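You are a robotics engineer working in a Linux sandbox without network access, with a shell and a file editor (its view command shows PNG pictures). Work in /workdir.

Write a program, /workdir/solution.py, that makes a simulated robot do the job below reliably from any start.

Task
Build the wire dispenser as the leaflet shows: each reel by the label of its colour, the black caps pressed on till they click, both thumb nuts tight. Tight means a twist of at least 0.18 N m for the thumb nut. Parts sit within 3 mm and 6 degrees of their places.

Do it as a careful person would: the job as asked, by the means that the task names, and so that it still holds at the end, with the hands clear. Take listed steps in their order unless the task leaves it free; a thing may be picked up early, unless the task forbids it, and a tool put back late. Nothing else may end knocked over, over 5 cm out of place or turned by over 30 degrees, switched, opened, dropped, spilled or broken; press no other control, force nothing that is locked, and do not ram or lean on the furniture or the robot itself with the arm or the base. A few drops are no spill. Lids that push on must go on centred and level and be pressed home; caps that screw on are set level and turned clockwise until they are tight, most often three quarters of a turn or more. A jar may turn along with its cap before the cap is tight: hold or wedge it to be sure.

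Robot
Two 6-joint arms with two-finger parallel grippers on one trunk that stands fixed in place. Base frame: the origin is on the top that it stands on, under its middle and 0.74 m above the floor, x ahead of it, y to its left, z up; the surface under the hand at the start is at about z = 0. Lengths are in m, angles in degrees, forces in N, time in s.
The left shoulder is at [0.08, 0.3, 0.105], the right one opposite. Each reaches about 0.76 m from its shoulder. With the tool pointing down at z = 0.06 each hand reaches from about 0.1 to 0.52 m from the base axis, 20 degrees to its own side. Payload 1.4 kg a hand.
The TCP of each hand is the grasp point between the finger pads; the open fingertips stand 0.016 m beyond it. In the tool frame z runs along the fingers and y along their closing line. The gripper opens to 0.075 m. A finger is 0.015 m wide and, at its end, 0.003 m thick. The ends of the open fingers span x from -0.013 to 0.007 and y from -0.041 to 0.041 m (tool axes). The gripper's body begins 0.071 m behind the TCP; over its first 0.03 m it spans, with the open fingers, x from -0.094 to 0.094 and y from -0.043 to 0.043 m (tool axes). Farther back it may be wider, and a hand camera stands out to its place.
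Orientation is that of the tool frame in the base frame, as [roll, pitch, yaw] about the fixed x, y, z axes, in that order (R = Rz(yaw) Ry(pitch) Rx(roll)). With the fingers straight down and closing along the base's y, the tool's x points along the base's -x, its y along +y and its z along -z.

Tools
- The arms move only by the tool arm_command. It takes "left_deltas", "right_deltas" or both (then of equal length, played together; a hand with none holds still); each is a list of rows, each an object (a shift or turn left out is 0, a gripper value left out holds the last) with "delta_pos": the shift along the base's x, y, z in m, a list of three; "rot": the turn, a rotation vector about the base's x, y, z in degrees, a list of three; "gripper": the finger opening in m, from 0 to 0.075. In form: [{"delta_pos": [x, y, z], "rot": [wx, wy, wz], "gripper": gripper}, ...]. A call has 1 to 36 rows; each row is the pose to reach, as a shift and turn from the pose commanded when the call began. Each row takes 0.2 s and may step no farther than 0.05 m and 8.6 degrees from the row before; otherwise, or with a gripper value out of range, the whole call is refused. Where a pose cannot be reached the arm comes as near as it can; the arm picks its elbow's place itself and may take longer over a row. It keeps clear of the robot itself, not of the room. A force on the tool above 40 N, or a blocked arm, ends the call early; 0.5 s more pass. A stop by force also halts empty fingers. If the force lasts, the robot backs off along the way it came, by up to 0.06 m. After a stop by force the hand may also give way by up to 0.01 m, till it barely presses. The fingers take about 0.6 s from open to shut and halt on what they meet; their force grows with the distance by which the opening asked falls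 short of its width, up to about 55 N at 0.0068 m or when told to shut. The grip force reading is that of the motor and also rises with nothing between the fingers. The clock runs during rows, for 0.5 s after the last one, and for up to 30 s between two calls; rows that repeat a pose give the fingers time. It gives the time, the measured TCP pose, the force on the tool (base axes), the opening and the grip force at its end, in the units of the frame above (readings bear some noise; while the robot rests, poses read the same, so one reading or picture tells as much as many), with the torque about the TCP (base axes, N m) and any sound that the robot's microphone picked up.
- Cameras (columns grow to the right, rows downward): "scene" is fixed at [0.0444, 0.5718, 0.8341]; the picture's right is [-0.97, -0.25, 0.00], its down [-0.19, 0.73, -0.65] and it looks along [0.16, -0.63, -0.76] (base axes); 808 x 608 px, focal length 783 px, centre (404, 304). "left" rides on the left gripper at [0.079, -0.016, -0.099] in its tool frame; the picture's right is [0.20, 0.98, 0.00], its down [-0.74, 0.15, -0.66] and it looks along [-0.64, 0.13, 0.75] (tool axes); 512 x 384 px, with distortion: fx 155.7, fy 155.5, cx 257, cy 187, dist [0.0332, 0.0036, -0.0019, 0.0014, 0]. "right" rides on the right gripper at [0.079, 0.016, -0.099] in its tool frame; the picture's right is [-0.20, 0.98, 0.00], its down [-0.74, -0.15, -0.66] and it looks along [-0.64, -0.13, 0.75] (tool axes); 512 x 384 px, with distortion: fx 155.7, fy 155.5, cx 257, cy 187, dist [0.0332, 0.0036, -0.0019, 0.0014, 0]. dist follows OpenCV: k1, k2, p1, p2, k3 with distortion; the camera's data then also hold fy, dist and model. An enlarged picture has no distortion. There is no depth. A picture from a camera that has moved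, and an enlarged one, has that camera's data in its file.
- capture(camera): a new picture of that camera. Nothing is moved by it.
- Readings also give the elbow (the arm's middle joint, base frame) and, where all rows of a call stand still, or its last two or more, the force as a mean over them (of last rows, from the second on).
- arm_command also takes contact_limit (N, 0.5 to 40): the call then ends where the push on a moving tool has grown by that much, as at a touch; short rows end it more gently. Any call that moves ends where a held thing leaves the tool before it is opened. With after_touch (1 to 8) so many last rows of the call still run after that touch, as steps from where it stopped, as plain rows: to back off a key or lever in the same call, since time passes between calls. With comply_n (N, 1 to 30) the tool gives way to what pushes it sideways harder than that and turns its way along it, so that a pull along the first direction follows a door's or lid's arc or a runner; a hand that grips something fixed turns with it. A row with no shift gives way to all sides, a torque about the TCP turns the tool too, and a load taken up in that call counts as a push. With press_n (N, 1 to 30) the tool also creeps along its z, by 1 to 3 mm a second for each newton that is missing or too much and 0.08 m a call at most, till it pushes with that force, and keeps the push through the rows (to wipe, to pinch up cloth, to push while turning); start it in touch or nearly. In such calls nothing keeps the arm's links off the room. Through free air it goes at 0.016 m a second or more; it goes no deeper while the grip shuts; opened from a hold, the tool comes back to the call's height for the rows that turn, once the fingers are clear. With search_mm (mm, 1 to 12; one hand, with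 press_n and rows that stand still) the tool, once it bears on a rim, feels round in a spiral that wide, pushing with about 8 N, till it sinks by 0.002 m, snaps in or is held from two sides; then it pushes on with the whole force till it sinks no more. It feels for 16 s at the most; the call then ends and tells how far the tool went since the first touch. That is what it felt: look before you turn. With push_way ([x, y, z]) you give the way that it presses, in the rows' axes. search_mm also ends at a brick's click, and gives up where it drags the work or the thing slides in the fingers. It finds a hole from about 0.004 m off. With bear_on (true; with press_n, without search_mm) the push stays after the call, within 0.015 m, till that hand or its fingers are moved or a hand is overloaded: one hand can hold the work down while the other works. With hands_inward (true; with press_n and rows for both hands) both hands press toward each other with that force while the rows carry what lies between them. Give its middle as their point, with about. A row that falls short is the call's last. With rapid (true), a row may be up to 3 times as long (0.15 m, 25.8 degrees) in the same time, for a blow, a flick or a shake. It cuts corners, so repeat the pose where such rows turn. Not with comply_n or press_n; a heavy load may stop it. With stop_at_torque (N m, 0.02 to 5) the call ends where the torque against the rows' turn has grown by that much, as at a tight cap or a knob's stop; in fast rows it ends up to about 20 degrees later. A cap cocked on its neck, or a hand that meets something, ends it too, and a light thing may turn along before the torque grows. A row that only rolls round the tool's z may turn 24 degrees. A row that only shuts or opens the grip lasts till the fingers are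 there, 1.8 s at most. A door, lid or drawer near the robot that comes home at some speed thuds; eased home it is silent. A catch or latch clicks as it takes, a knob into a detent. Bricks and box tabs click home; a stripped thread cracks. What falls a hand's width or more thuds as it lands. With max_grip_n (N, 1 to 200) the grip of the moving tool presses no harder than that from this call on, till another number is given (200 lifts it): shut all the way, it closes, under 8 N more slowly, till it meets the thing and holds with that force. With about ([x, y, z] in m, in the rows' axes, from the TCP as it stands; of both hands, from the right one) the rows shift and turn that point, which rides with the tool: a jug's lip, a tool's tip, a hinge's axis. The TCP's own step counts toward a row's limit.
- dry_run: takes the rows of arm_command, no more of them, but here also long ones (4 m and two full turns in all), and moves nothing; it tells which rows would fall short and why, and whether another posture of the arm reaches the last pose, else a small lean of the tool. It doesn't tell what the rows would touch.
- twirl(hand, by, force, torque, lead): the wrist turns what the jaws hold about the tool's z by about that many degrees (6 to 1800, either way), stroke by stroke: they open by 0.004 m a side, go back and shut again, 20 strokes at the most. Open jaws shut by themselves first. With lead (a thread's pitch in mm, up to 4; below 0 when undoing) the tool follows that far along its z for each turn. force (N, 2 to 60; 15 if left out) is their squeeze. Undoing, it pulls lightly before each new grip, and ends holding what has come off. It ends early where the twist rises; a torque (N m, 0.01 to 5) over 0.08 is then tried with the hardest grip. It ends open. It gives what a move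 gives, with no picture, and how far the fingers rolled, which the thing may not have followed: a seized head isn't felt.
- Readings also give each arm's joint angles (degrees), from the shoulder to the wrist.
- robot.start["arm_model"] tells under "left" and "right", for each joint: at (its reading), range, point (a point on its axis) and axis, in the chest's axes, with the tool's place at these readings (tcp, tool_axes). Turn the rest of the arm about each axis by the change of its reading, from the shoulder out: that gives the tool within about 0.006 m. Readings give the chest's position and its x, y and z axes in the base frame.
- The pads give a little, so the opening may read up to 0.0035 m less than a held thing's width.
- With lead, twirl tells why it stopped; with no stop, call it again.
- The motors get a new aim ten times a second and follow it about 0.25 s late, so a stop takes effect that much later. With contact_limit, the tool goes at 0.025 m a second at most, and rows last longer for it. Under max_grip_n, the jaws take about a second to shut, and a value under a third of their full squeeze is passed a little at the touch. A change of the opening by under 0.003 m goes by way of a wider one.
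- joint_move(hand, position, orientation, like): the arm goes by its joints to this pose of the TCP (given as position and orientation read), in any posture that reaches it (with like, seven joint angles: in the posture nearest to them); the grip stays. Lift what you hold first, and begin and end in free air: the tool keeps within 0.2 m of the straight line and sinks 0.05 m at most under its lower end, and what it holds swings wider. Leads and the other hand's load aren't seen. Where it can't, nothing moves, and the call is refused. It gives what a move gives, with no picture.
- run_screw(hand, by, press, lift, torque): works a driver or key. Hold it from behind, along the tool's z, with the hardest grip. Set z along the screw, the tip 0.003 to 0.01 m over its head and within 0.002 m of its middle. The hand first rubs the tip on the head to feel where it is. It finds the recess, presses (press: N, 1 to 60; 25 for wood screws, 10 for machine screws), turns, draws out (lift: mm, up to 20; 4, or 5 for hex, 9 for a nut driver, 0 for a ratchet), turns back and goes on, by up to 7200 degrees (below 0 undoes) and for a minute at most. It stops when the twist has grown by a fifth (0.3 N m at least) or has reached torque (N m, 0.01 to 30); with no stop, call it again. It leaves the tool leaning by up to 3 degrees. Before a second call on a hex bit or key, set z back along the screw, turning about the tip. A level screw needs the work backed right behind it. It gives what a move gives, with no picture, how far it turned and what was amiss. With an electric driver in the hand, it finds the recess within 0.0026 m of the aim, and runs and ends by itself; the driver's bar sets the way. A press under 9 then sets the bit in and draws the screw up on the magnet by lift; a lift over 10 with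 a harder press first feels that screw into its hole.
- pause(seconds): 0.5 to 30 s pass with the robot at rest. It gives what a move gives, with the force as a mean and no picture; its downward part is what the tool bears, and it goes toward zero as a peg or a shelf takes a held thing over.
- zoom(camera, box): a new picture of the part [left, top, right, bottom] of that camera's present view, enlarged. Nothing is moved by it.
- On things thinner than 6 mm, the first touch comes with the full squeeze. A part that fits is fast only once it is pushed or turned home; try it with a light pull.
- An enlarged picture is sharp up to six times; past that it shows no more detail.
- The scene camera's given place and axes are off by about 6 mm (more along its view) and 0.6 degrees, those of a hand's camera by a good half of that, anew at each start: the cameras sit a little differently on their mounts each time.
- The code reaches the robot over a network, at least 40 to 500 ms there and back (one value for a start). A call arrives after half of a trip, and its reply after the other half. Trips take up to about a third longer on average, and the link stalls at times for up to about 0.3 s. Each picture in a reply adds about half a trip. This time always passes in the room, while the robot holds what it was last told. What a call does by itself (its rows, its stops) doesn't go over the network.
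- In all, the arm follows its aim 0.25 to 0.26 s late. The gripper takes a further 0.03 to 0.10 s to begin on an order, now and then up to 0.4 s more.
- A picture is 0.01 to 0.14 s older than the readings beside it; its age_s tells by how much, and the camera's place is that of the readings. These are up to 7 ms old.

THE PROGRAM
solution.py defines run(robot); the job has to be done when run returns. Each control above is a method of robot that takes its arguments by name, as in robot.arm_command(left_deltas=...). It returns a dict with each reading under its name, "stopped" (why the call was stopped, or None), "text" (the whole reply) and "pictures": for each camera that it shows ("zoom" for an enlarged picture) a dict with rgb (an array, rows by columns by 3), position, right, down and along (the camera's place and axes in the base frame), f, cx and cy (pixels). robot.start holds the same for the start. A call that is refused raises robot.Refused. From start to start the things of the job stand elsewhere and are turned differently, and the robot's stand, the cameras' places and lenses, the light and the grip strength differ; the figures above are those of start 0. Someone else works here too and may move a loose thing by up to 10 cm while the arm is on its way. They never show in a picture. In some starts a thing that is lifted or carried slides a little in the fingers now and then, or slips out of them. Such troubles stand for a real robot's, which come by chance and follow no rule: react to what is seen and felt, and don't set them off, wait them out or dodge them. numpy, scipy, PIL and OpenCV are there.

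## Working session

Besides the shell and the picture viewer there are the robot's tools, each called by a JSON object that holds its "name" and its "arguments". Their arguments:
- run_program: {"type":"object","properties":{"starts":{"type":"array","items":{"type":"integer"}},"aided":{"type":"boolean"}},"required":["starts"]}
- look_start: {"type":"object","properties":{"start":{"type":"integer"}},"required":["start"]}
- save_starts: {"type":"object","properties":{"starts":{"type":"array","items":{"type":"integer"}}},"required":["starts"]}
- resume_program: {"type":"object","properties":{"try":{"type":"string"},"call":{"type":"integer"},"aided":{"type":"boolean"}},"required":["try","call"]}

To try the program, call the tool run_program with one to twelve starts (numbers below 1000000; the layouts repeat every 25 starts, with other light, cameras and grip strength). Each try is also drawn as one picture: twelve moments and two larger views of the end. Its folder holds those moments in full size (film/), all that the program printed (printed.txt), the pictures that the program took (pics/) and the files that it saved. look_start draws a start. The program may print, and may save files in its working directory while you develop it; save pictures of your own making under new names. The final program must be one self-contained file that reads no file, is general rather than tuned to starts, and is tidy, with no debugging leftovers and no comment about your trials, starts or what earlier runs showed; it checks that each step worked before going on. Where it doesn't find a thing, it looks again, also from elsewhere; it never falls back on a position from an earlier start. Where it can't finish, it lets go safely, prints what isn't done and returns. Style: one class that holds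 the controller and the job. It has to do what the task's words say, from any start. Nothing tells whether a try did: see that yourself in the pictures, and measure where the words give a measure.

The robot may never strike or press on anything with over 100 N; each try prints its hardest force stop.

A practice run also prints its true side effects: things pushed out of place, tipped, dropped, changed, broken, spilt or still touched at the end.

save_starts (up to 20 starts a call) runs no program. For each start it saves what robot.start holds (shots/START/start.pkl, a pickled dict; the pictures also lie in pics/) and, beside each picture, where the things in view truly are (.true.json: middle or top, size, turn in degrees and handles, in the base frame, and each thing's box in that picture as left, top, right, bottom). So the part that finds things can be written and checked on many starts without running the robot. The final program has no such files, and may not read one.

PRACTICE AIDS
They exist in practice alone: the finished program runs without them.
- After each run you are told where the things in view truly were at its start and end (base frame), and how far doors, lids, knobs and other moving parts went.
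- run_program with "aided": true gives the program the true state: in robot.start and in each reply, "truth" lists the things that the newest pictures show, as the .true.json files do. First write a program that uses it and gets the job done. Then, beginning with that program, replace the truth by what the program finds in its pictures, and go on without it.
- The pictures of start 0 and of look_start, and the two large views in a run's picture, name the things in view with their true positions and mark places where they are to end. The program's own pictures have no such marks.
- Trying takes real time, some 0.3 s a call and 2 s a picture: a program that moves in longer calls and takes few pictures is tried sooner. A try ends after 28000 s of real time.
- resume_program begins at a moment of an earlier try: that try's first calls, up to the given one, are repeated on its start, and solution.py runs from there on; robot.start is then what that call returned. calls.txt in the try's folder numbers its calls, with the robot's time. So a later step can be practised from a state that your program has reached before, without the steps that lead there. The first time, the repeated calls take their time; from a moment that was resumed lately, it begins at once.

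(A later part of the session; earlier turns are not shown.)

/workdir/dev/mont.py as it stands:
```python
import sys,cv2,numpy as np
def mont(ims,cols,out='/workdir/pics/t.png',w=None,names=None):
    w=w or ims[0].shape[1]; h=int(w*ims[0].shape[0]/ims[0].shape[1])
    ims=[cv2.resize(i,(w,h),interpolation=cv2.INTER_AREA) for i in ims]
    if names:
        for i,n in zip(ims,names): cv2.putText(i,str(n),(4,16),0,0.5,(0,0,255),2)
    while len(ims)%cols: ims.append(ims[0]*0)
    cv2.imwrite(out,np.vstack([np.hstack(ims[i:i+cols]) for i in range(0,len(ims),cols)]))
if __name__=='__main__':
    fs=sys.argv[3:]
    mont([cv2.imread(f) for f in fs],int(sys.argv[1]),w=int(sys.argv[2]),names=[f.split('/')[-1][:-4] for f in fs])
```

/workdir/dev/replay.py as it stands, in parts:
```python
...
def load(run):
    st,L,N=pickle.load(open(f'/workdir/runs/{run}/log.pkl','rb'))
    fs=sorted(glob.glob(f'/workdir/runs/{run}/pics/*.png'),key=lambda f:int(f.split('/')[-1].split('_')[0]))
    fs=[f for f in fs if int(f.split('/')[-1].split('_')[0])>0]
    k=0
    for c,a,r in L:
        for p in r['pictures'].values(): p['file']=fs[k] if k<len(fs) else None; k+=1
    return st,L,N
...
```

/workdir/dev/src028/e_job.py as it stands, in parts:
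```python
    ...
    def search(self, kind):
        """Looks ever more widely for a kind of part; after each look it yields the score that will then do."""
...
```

View /workdir/pics/t.png

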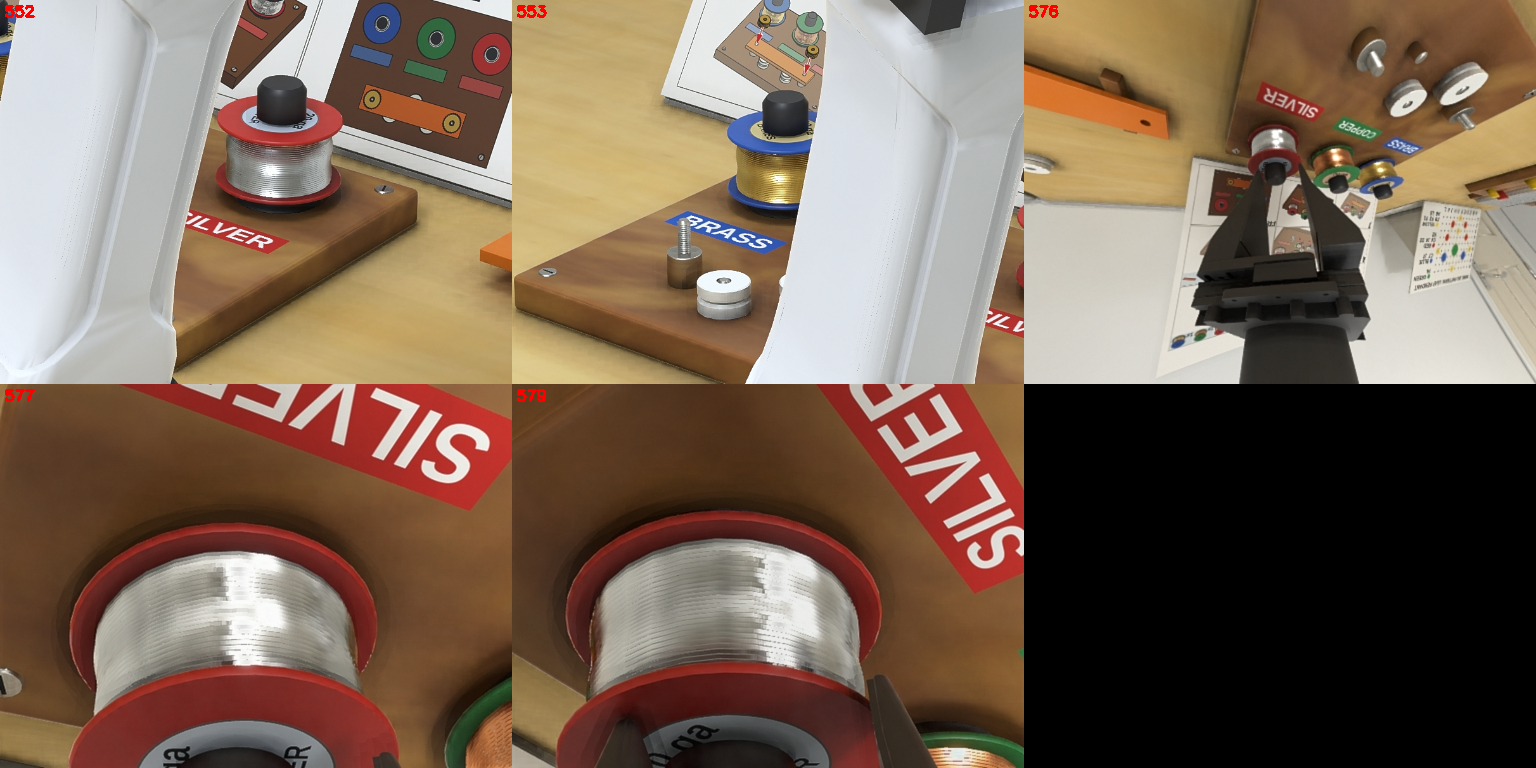

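```bash
cd /workdir; for s in 90005 90009 700025 110; do echo "== $s"; grep -E "=====|\] pick|\] loose|\] take|LOST" runs/028_start$s/printed.txt | python3 -c "
import sys
L=sys.stdin.read().split('\n'); i=0
blocks=[];cur=[]
for l in L:
    if '] pick' in l or '=====' in l or 'LOST' in l:
        blocks.append(cur);cur=[]
    cur.append(l)
for b in blocks:
    if b and ('LOST' in b[0] or ('] pick' in b[0] and not any('] take' in x for x in b))): print(' | '.join(x[:75] for x in b[:3]))
"; done; grep -hE "check .* (0\.[7-9][0-9]?|1\.0) \[" runs/028_start*/printed.txt | grep -vE " up " | cut -c1-140 | head -50
```

```text
== 90005
[511] pick green reel [ 0.189 -0.066  0.   ] right 61 6 0.0 direct | [517] loose green reel 0.98 [264.8   1.6   3.3] [-2.6 -2.4  3.3] up -0.0
[804] pick nylon roller [ 0.308 -0.125  0.021] right 36 6 1.2 direct
[806] pick nylon roller [ 0.136  0.035 -0.003] right 88 12 2.44 direct
[876] pick nylon roller [ 0.401 -0.267  0.018] right 63 12 3.7 direct | [879] loose nylon roller 0.17 [ 502.3 -366.9   -6. ] [-0.3  2.7 -6. ] up -0 | [880] loose nylon roller 0.17 [ 505.5 -335.6    0.9] [1.6 1.9 0.9] up 0.0
[880] pick nylon roller [ 0.395 -0.292  0.024] right 74 12 4.49 direct | [883] loose nylon roller 0.15 [ 507.8 -391.3    8.9] [ 3.5 -0.7  8.9] up -0 | [884] loose nylon roller 0.27 [ 392.5 -299.2   20.3] [-5.8  2.2  2.3] up -0
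[1006] pick nylon roller [ 0.307 -0.124  0.021] right 36 0 1.63 direct
[1008] pick nylon roller [ 0.403 -0.308  0.019] right 55 18 3.76 direct | [1011] loose nylon roller 0.83 [ 390.  -294.7   26.5] [-2.1  3.   8.5] pitc | [1013] loose nylon roller 0.36 [ 392.9 -297.1   27.1] [ 2.9 -2.4  0.6] up 2
[1014] pick nylon roller [ 0.39  -0.295  0.027] right 25 12 4.15 direct | [1017] loose nylon roller 0.17 [ 505.5 -355.4    0. ] [5.4 0.3 0. ] up -0.0 | [1018] loose nylon roller 0.2 [ 504.3 -390.9    0.2] [5.9 0.6 0.2] up -0.0
[1153] pick nylon roller [ 0.403 -0.31   0.021] right 22 0 3.95 direct | [1156] loose nylon roller 0.21 [ 506.4 -390.2    8.3] [ 2.4 -0.4  8.3] up - | [1157] loose nylon roller 0.21 [ 499.9 -370.2   -2.2] [-3.  -0.5 -2.2] up 0
[1301] pick thumb nut [ 0.354 -0.518  0.008] right -52 6 0.02 direct | [1304] loose thumb nut 0.71 [ 279.4 -468.8   -0.2] [ 0.5  1.3 -0.2] up 0.0
[1304] pick thumb nut [ 0.279 -0.469 -0.   ] right -68 6 0.07 direct
== 90009
[631] pick nylon roller [ 0.393 -0.284  0.016] right -51 6 4.07 direct | [634] loose nylon roller 0.23 [ 502.1 -325.9   -0.5] [-1.3  0.1 -0.5] up -0 | [635] loose nylon roller 0.2 [ 311.2 -257.2   18.1] [-0.2 -1.3  0.1] up 0.0
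[756] pick nylon roller [ 0.311 -0.132  0.024] right -49 12 0.25 direct | [759] loose nylon roller 0.75 [ 312.9 -129.5   19.2] [-7.5  5.5  1.2] pitch | [761] loose nylon roller 0.79 [ 311.5 -128.1   20.4] [-1.5  1.4  1.2] pitch
[762] pick nylon roller [ 0.311 -0.128  0.02 ] right 112 6 0.26 direct
[829] LOST guard
[891] LOST guard
[970] pick thumb nut [ 0.414 -0.128  0.018] right -49 6 3.84 direct
== 700025
[102] pick felt washer [ 0.214 -0.041  0.   ] right 59 18 0.04 direct | [106] loose felt washer 0.75 [ 194.5 -134.2    1. ] [-2.2 -1.5  1. ] up -0.
[258] pick felt washer [0.109 0.177 0.008] right 144 30 0.78 direct | [261] loose felt washer 0.75 [ 97.  187.2   7.8] [ 7.9 -7.9  7.8] up 0.0
[536] pick nylon roller [ 0.461 -0.209  0.018] right -47 6 0.24 direct | [539] loose nylon roller 0.12 [ 521.9 -150.6    6.1] [1.3 0.5 6.1] up 0.0 | [540] loose nylon roller 0.21 [ 527.  -188.7    0.3] [ 5.7 -2.1  0.3] up 0.
== 110
[138] pick felt washer [ 0.167 -0.007  0.   ] left -86 18 0.05 direct | [142] loose felt washer 0.98 [77.4  8.2  1.1] [0.7 1.6 1.1] up -0.0
[382] pick black cap [ 0.377 -0.245  0.008] right 25 12 0.03 direct | [385] loose black cap 0.09 [ 464.9 -260.2    0.3] [5.5 0.8 0.3] up -0.0 | [386] loose black cap 0.26 [ 412.2 -200.8   17.3] [-4.2 -3.7 -0.7] up 0.0
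[443] pick nylon roller [0.25  0.194 0.006] left 4 6 0.03 direct
[495] pick nylon roller [ 0.418 -0.191  0.021] right -57 12 3.52 direct | [498] loose nylon roller 0.27 [ 506.  -245.5    1.9] [ 1.9 -7.7  1.9] up 0. | [499] loose nylon roller 0.2 [519.  -87.9  -0.2] [ 8.9 -1.1 -0.2] up 0.0
[574] pick nylon roller [ 0.404 -0.167  0.02 ] right 36 24 4.51 direct | [577] loose nylon roller 0.75 [ 398.3 -172.1   17.2] [-5.4 -3.6 -0.8] pitch | [579] loose nylon roller 0.86 [ 395.2 -168.7   20. ] [-3.1  3.4  2.8] pitch
[580] pick nylon roller [ 0.395 -0.169  0.02 ] left -25 36 3.72 direct | [585] loose nylon roller 0.39 [ 416.4 -171.9   21. ] [8.7 0.1 3. ] up -0.0 | [586] loose nylon roller 0.29 [ 504.2 -143.3   -0.6] [-0.2 -6.2 -0.6] up 0.
[735] pick thumb nut [ 0.396 -0.003  0.019] left -12 18 3.73 direct
[92] check scene 0.66 w0.85 nylon roller 0.87 [250.4 194.1   6.1] [ -8.  -12.6   6.1] pitch 90 4.2
[110] check scene 0.59 w0.80 thumb nut 0.87 [381.6 159.5  -0.3] [-0.5  0.5 -0.3] inverted 0.0
[470] check scene 0.58 w0.90 nylon roller 0.91 [ 418.1 -190.8   21.2] [ 2.4 -4.6  3.2] pitch 90 122.9
[473] check scene 0.50 w0.87 nylon roller 0.88 [ 406.5 -183.9   20.8] [10.2 -0.6  2.8] pitch 90 19.5
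[474] check scene 0.58 w0.85 thumb nut 0.88 [403.3  -4.3  18.1] [ 0.3 -0.6  0.1] inverted 0.0
[476] check scene 0.52 w0.88 thumb nut 0.91 [409.1   5.1  18.6] [-0.4  2.6  0.6] pitch 90 35.9
[552] check scene 0.57 w0.83 nylon roller 0.87 [ 403.8 -167.    20.3] [4.4 6.2 2.3] pitch 90 35.7
[553] check scene 0.56 w0.90 thumb nut 0.91 [407.9  -7.6  19.7] [ 4.4 -3.1  1.7] pitch 90 93.0
[555] check scene 0.52 w0.89 thumb nut 0.93 [413.8   2.2  19. ] [1.  0.2 1. ] inverted -0.0
[662] check scene 0.56 w0.81 thumb nut 0.86 [395.8  -3.2  18.5] [-6.4  0.4  0.5] inverted -0.0
[664] check scene 0.52 w0.87 thumb nut 0.91 [408.2   5.3  19.2] [-1.1  1.8  1.2] inverted -0.0
[62] check scene 0.49 w0.73 black cap 0.75 [ 119.8 -360.1    1.8] [-2.5  3.9  1.8] pitch 90 112.8
[79] check scene 0.53 w0.72 nylon roller 0.77 [ 323.7 -240.7   12.2] [-3.5  7.3 -5.8] pitch 90 40.4
[65] check scene 0.61 w0.72 black cap 0.76 [118.4 -22.1  -0.2] [-1.6 -0.1 -0.2] pitch 90 39.5
[76] check scene 0.67 w0.72 black cap 0.72 [ 378.1 -386.5    4.1] [ 3.1 -4.5  4.1] pitch 90 126.0
[84] check scene 0.51 w0.72 nylon roller 0.76 [ 316.7 -143.9   18. ] [-6.1  8.1 -0. ] pitch 90 24.0
[85] check scene 0.50 w0.73 nylon roller 0.75 [317.5 -22.2  12.9] [-4.3  5.6 -5.1] pitch 90 33.5
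[90] check scene 0.48 w0.82 black cap 0.88 [134.8  52.6   3. ] [ 1.8 -4.9  3. ] pitch 90 144.4
[92] check scene 0.64 w0.82 nylon roller 0.87 [140.1  37.1  -0.7] [ 8.8  3.1 -0.7] pitch 90 102.4
[93] check scene 0.62 w0.85 nylon roller 0.9 [149.1  43.2  -0.9] [ 0.4 -5.6 -0.9] pitch 90 147.3
[122] check scene 0.52 w0.75 nylon roller 0.82 [ 306.2 -122.8   21.4] [-18.2  20.    3.4] pitch 90 36.4
[260] check scene 0.64 w0.83 nylon roller 0.86 [132.7  34.    2.1] [2.3 0.4 2.1] pitch 90 73.0
[261] check scene 0.62 w0.88 nylon roller 0.89 [146.7  46.5   0.7] [-1.9 -2.2  0.7] pitch 90 -28.1
[282] check scene 0.66 w0.82 black cap 0.82 [ 320.8 -372.8   -1.4] [ 2.8 -4.2 -1.4] pitch 90 14.7
[293] check scene 0.52 w0.78 nylon roller 0.86 [ 309.3 -127.    20.2] [-15.1  15.8   2.2] pitch 90 36.5
[424] check scene 0.61 w0.87 nylon roller 0.88 [146.2  47.1   0.8] [-2.5 -1.8  0.8] pitch 90 149.4
[565] check scene 0.64 w0.85 nylon roller 0.86 [135.9  35.4  -3.2] [ 4.6  1.4 -3.2] pitch 90 88.1
[566] check scene 0.62 w0.87 nylon roller 0.87 [146.2  47.2   0.8] [-2.5 -1.6  0.8] pitch 90 148.6
[595] check scene 0.52 w0.77 nylon roller 0.83 [ 307.8 -124.9   20.6] [-20.2  19.1   2.6] pitch 90 36.4
[842] check scene 0.63 w0.85 nylon roller 0.86 [ 401.2 -267.2   18. ] [-5.8  2.8  0. ] pitch 90 62.9
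[843] check scene 0.61 w0.85 nylon roller 0.86 [ 395.5 -291.8   23.5] [ 6.4 -5.2  5.5] pitch 90 73.9
[844] check scene 0.57 w0.75 nylon roller 0.77 [ 405.6 -311.9   16.3] [-0.4 -2.7 -1.7] pitch 90 51.2
[972] check scene 0.56 w0.85 nylon roller 0.88 [ 403.3 -307.7   19.2] [-0.1 -0.8  1.2] pitch 90 54.7
[978] check scene 0.52 w0.72 nylon roller 0.78 [ 307.4 -124.5   21. ] [-20.6  19.    3. ] pitch 90 36.4
[1119] check scene 0.57 w0.93 nylon roller 0.95 [ 403.5 -310.2   20.7] [-1.3 -1.7  2.7] pitch 90 22.2
[62] check scene 0.52 w0.72 black cap 0.8 [ 161.8 -339.3    0.3] [ 3.8 -9.3  0.3] pitch 90 119.9
[68] check scene 0.55 w0.72 nylon roller 0.79 [150.6  80.5   3.8] [-0.8  2.5  3.8] pitch 90 107.8
[81] check scene 0.49 w0.67 thumb nut 0.77 [353.6 162.3  -2. ] [ 3.9  3.4 -2. ] inverted 0.0
[148] check scene 0.55 w0.72 nylon roller 0.82 [155.7  76.5  -6. ] [ 4.4 -1.5 -6. ] pitch 90 153.0
[161] check scene 0.49 w0.81 thumb nut 0.86 [354.2 162.4  -2.4] [ 3.2  3.6 -2.4] inverted 0.0
[269] check scene 0.49 w0.78 thumb nut 0.85 [347.3 151.9   1.8] [-3.7 -6.8  1.8] pitch 90 134.9
[547] check scene 0.64 w0.78 nylon roller 0.81 [ 393.4 -283.9   15.9] [-3.8 -0.3 -2.1] pitch 90 128.9
[551] check scene 0.52 w0.83 thumb nut 0.85 [ 415.7 -123.5   12. ] [ 1.7 -1.5 -6. ] inverted 0.0
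[686] check scene 0.51 w0.75 black cap 0.82 [ 320.4 -195.    19.6] [5.4 7.  1.6] pitch 90 54.4
[687] check scene 0.53 w0.87 thumb nut 0.9 [ 414.  -128.4   18.2] [-0.  -6.4  0.2] inverted -0.0
[756] check right 0.52 w0.80 nylon roller 0.84 [ 311.3 -132.2   24.1] [-6.3 -4.5  6.1] pitch 90 131.2
[848] check scene 0.53 w0.73 black cap 0.77 [ 297.6 -168.8   19.6] [2.6 4.2 1.6] pitch 90 -23.4
[849] check scene 0.53 w0.78 thumb nut 0.79 [ 403.6 -132.4   18.1] [-10.4 -10.4   0.1] pitch 90 160.1
[907] check scene 0.53 w0.79 thumb nut 0.83 [ 413.6 -128.    17.9] [-0.4 -6.  -0.1] inverted -0.0
```

```bash
cd /workdir/dev; python3 - <<'E'
from replay import *
from mont import mont
ims=[];names=[]
for run,calls in (("028_start90009",(756,759,761,686,848)),("028_start90005",(122,84,62))):
    st,L,N=load(run)
    for i in calls:
        for p in L[i-1][2]['pictures'].values():
            ims.append(cv2.resize(cv2.imread(p['file']),(512,384))); names.append(i)
mont(ims,4,w=400,names=names)
E
sed -n 1,58p ../src/c_parts.py
```

```text
# ---------------------------------------------------------------- finding the loose parts

def part_kind(name, profile, rings, shades, contrast, **more):
    """A part's frame lies in the middle of its underside.

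    profile holds its corners (radius, height) and rings the circles (x, radius) that show on its
    top, all in millimetres; shades holds the limits of its colour in plain light, glare or shadow.
    """
    profile = np.array(profile) / 1000
    radius, height = profile.max(0)
    fields = dict(name=name, profile=profile, rings=np.array(rings) / 1000, shades=shades, contrast=contrast,
                  radius=radius, height=height, middle=profile[profile[:, 0] > 0.8 * radius, 1][[0, -1]].mean(),
                  opening=2 * radius + 0.011, length=0.0, rest=0.0, rough=0.0, tip_height=0.002, pad_x=-0.003,
                  bright_bevel=False, pitch=0, wide=bool(radius > 0.018))
    return SimpleNamespace(**{**fields, **more})


def upside_down(kind, profile, rings):
    """The part with its underside up.  A posture is believed if it fits better than upright by its handicap."""
    return part_kind(kind.name, profile, rings, kind.shades, kind.contrast, rough=kind.rough, tip_height=0.0015, handicap=-0.2)


def tipped(kind, pitch):
    """The part as a plain wheel whose axle has tipped this far from upright towards x."""
    thickness, cosine, sine = np.ptp(kind.profile[:, 1]), np.cos(np.radians(pitch)), np.sin(np.radians(pitch))
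    middle = kind.radius * sine + thickness / 2 * cosine
    return SimpleNamespace(**{**vars(kind), **dict(
        pitch=pitch, length=2 * kind.radius * cosine + thickness * sine, height=2 * middle, middle=middle, pad_x=-0.003, rough=0.0004,
        tip_height=max(middle - max(thickness / 2 * cosine - 0.002, 0.0065), 0.0015), handicap=0.02 if kind.rough else 0.3)})


BARE_TABLE = [[(-1.3, 0.6), (-0.11, 0.14), (-0.22, 0.2)]]
ANY_WOOD = [[(-2.2, 0.6), (-0.11, 0.55), (-0.25, 0.28)]]
ANYTHING = [[(-9, 9)] * 3]
WASHER = part_kind("felt washer", [(20, 0.5), (20, 7.5), (19.4, 8)], [(0, 5.75)],
                   [[(-1.4, 0.25), (-0.42, -0.04), (0.24, 0.8)]], (-1, 0, 1), tip_height=0.0015)
CAP = part_kind("black cap", [(11, 0.1), (11, 12), (9, 16)], [(0, 9)],
                [[(-4, -0.2), (-0.45, 0.05), (0.12, 0.9)]], EITHER_WAY, tip_height=0.0035)
ROLLER = part_kind("nylon roller", [(12, 0.4), (12, 13.4), (11.4, 14)], [(0, 3.3)],
                   [[(-0.35, 1.2), (-0.34, -0.02), (0.2, 0.7)]], EITHER_WAY)
NUT = part_kind("thumb nut", [(12.9, 5.1), (12.9, 12.9), (11.9, 14)], [(0, 3.3)],
                [[(-1.2, 2), (-0.25, 0.3), (-3, -0.22)], [(0.1, 2), (-0.4, 0.1), (-3, -0.08)], [(0.25, 2), (-0.4, -0.05), (-3, 0.2)]],
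                EITHER_WAY, rough=0.0003, tip_height=0.003, pad_x=-0.001, bright_bevel=True)
GUARD = part_kind("guard", [(17, 0.3), (17, 5.7), (16.7, 6)], [(62, 3.5), (-62, 3.5)],
                  [[(-1.5, 0.2), (0.26, 0.9), (-3, -0.16)], [(-0.6, 0.8), (0.25, 0.9), (-3, 0.15)],
                   [(-0.2, 0.8), (0.14, 0.9), (-3, 0.2)]], (1, -0.5, -1), length=0.156, rest=0.012, tip_height=0.0003)
REEL_SHADES = {
    "blue": [[(-2.5, 0.6), (-2, -0.33), (0.75, 3)], [(-0.5, 0.8), (-2, -0.2), (0.62, 3)]],
    "green": [[(-2.5, 0.6), (-2, -0.48), (-1, 0.45)], [(-0.3, 0.8), (-2, -0.32), (-1, 0.3)], [(-2.5, -0.3), (-2, -0.34), (-1, 0.1)]],
    "red": [[(-2.5, 0.6), (0.52, 3), (0.05, 1)], [(-0.75, 0.8), (0.32, 3), (0.2, 1)]]}
REELS = {colour: part_kind(colour + " reel", [(28, 0.4), (28, 29.4), (27.4, 30)], [(0, 6)], REEL_SHADES[colour], CONTRAST[colour])
         for colour in REEL_SHADES}
KINDS = [WASHER, *REELS.values(), CAP, ROLLER, GUARD, NUT]
UPRIGHT = {kind.name: kind for kind in KINDS}
LYING = {kind.name: tipped(kind, 90) for kind in KINDS if kind is not GUARD}
INVERTED = {CAP.name: upside_down(CAP, [(9, 0), (11, 4), (11, 16)], [(0, 11), (0, 4.2)]),
            NUT.name: upside_down(NUT, [(12.9, 1.1), (12.9, 7.9), (11.9, 9), (7, 14)], [(0, 7), (0, 3.3)])}
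LABEL_DOWN = {kind.name: upside_down(kind, 1000 * kind.profile, 1000 * kind.rings) for kind in REELS.values()}
```

View /workdir/pics/t.png

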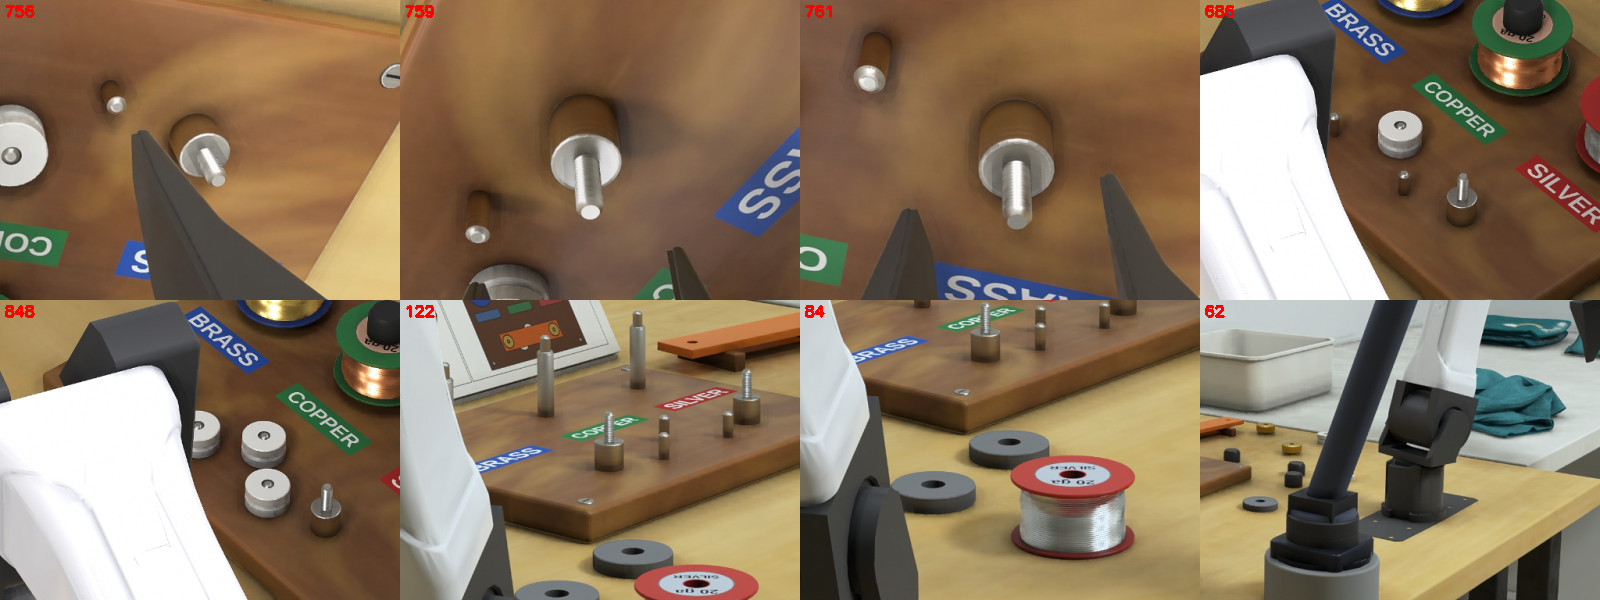

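```bash
cd /workdir; python3 - <<'E'
import glob,re,numpy as np
for f in sorted(glob.glob('runs/02[0-8]_start*/printed.txt')):
    L=open(f).read().split('\n'); sv={}
    for i,l in enumerate(L):
        m=re.match(r'   ([a-z ]+): (.*)',l)
        if m: sv[m.group(1)]=[(float(a),float(b),float(c)) for a,b,c in re.findall(r'([\d.]+)@(-?[\d.]+),(-?[\d.]+)',m.group(2))]; last=i
        m=re.search(r'\] loose ([a-z ]+) ([\d.]+) \[(.*?)\] \[.*?\] (pitch \d+|inverted|lying)',l)
        if m and i-last<8 and any('] held' in k or '] take' in k for k in L[i:i+12]):
            p=np.array(m.group(3).split(),float)/1000
            near=[s for s in sv.get(m.group(1),[]) if np.hypot(s[1]-p[0],s[2]-p[1])<.03]
            print(f[5:20],m.group(1),m.group(2),p.round(3),m.group(4),near, any('] held' in k for k in L[i:i+14]))
E
```

```text
021_start47/pri thumb nut 0.86 [ 0.132 -0.254  0.002] inverted [(0.99, 0.133, -0.255)] True
021_start48/pri black cap 0.75 [0.288 0.068 0.018] inverted [(1.0, 0.29, 0.069)] True
021_start48/pri black cap 0.84 [0.288 0.068 0.018] inverted [(1.0, 0.29, 0.069)] True
021_start51/pri black cap 0.88 [ 0.423 -0.228 -0.003] lying [(0.98, 0.426, -0.226)] True
021_start51/pri black cap 0.86 [ 0.423 -0.228 -0.003] lying [(0.98, 0.426, -0.226)] True
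021_start51/pri nylon roller 0.98 [0.197 0.054 0.001] lying [(0.77, 0.197, 0.052)] True
021_start51/pri nylon roller 1.0 [0.197 0.054 0.001] lying [(0.77, 0.197, 0.052)] True
021_start51/pri nylon roller 0.98 [ 0.3   -0.074  0.019] lying [(0.99, 0.301, -0.075)] True
021_start51/pri nylon roller 0.98 [ 0.302 -0.075  0.018] lying [(0.99, 0.301, -0.075)] True
021_start51/pri nylon roller 1.0 [ 0.302 -0.075  0.018] lying [(0.99, 0.301, -0.075)] True
021_start52/pri black cap 0.86 [ 0.218 -0.412  0.002] lying [(0.82, 0.219, -0.413)] True
021_start52/pri black cap 0.88 [ 0.218 -0.412  0.002] lying [(0.82, 0.219, -0.413)] True
021_start53/pri black cap 0.83 [ 0.417 -0.22   0.057] lying [(0.85, 0.403, -0.235)] False
021_start53/pri black cap 0.87 [ 0.404 -0.233  0.013] lying [(0.85, 0.403, -0.235)] False
021_start54/pri black cap 0.78 [ 0.321 -0.123  0.01 ] lying [] False
021_start54/pri black cap 0.86 [ 0.326 -0.124  0.009] lying [] False
021_start54/pri black cap 0.9 [ 0.321 -0.12   0.008] lying [] False
021_start54/pri black cap 0.78 [ 0.404 -0.16   0.057] lying [(0.66, 0.415, -0.153)] False
021_start54/pri black cap 0.76 [ 0.321 -0.124  0.012] lying [] False
021_start54/pri black cap 0.9 [ 0.327 -0.123  0.008] lying [] False
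022_start57/pri blue reel 0.94 [0.468 0.242 0.   ] inverted [(1.0, 0.467, 0.237)] True
022_start57/pri blue reel 0.95 [ 0.469  0.242 -0.   ] inverted [(1.0, 0.467, 0.237)] True
022_start57/pri green reel 0.83 [ 0.503 -0.066  0.001] pitch 90 [] False
022_start57/pri green reel 0.89 [ 0.503 -0.064  0.002] pitch 90 [] True
022_start58/pri thumb nut 0.88 [ 0.229 -0.166 -0.003] pitch 90 [(0.66, 0.229, -0.168)] True
022_start58/pri thumb nut 0.96 [ 0.228 -0.167  0.   ] pitch 90 [(0.66, 0.229, -0.168)] True
022_start59/pri nylon roller 1.0 [0.223 0.015 0.004] pitch 90 [(0.97, 0.223, 0.012)] True
022_start59/pri nylon roller 0.98 [0.224 0.014 0.002] pitch 90 [(0.97, 0.223, 0.012)] True
022_start60/pri felt washer 0.99 [ 0.481 -0.163 -0.   ] pitch 30 [] True
022_start60/pri felt washer 0.95 [ 0.48  -0.164 -0.   ] pitch 30 [] True
022_start60/pri blue reel 0.94 [ 0.436  0.128 -0.002] inverted [(1.0, 0.435, 0.127)] True
022_start60/pri blue reel 0.95 [ 0.435  0.128 -0.001] inverted [(1.0, 0.435, 0.127)] True
022_start60/pri blue reel 0.9 [0.192 0.011 0.001] pitch 90 [] True
022_start60/pri blue reel 0.89 [0.192 0.011 0.001] pitch 90 [] True
022_start61/pri black cap 0.92 [ 0.244  0.082 -0.   ] pitch 90 [(0.91, 0.247, 0.081)] True
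022_start61/pri black cap 0.87 [ 0.243  0.082 -0.   ] pitch 90 [(0.91, 0.247, 0.081)] True
022_start62/pri black cap 0.94 [ 0.333  0.192 -0.   ] pitch 90 [(0.95, 0.334, 0.192)] True
022_start62/pri black cap 0.9 [ 0.336  0.196 -0.005] pitch 90 [(0.95, 0.334, 0.192)] True
022_start62/pri green reel 0.94 [0.141 0.288 0.001] inverted [(1.0, 0.141, 0.283)] True
022_start62/pri green reel 0.94 [0.14  0.288 0.001] inverted [(1.0, 0.141, 0.283)] True
022_start63/pri blue reel 0.94 [ 0.37   0.274 -0.002] inverted [(1.0, 0.371, 0.273)] False
022_start63/pri blue reel 0.94 [ 0.369  0.274 -0.002] inverted [(1.0, 0.371, 0.273)] False
022_start63/pri blue reel 0.94 [ 0.375  0.269 -0.002] inverted [(1.0, 0.377, 0.27)] True
022_start63/pri blue reel 0.94 [ 0.375  0.27  -0.002] inverted [(1.0, 0.377, 0.27)] True
022_start64/pri blue reel 0.87 [ 0.328  0.22  -0.002] pitch 90 [] False
022_start64/pri blue reel 0.95 [ 0.328  0.22  -0.001] pitch 90 [] False
022_start64/pri green reel 1.0 [ 0.526 -0.001 -0.001] pitch 43 [] False
022_start64/pri green reel 0.99 [ 0.526 -0.001 -0.002] pitch 43 [] False
022_start65/pri felt washer 0.87 [ 0.435 -0.243  0.018] pitch 12 [] True
022_start65/pri felt washer 0.87 [ 0.434 -0.244  0.019] pitch 12 [] True
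022_start65/pri blue reel 0.92 [ 0.436 -0.088  0.002] inverted [(0.93, 0.436, -0.089)] True
022_start65/pri blue reel 0.93 [ 0.436 -0.088  0.002] inverted [(0.93, 0.436, -0.089)] True
022_start65/pri blue reel 0.93 [ 0.258 -0.022  0.002] inverted [(1.0, 0.258, -0.021)] True
022_start65/pri blue reel 0.92 [ 0.258 -0.022  0.002] inverted [(1.0, 0.258, -0.021)] True
022_start66/pri blue reel 0.93 [ 0.194 -0.035  0.002] inverted [(1.0, 0.195, -0.036)] True
022_start66/pri blue reel 0.94 [ 0.194 -0.034  0.002] inverted [(1.0, 0.195, -0.036)] True
022_start67/pri nylon roller 0.96 [0.253 0.04  0.002] pitch 90 [(1.0, 0.25, 0.04)] True
022_start67/pri nylon roller 0.98 [0.251 0.041 0.001] pitch 90 [(1.0, 0.25, 0.04)] True
022_start67/pri nylon roller 0.99 [0.388 0.134 0.003] pitch 90 [(1.0, 0.384, 0.134)] True
022_start67/pri nylon roller 0.98 [0.388 0.133 0.003] pitch 90 [(1.0, 0.384, 0.134)] True
022_start68/pri thumb nut 0.87 [ 0.227 -0.425  0.002] pitch 90 [(0.71, 0.23, -0.43)] True
022_start68/pri thumb nut 0.97 [ 0.228 -0.429  0.001] pitch 90 [(0.71, 0.23, -0.43)] True
```

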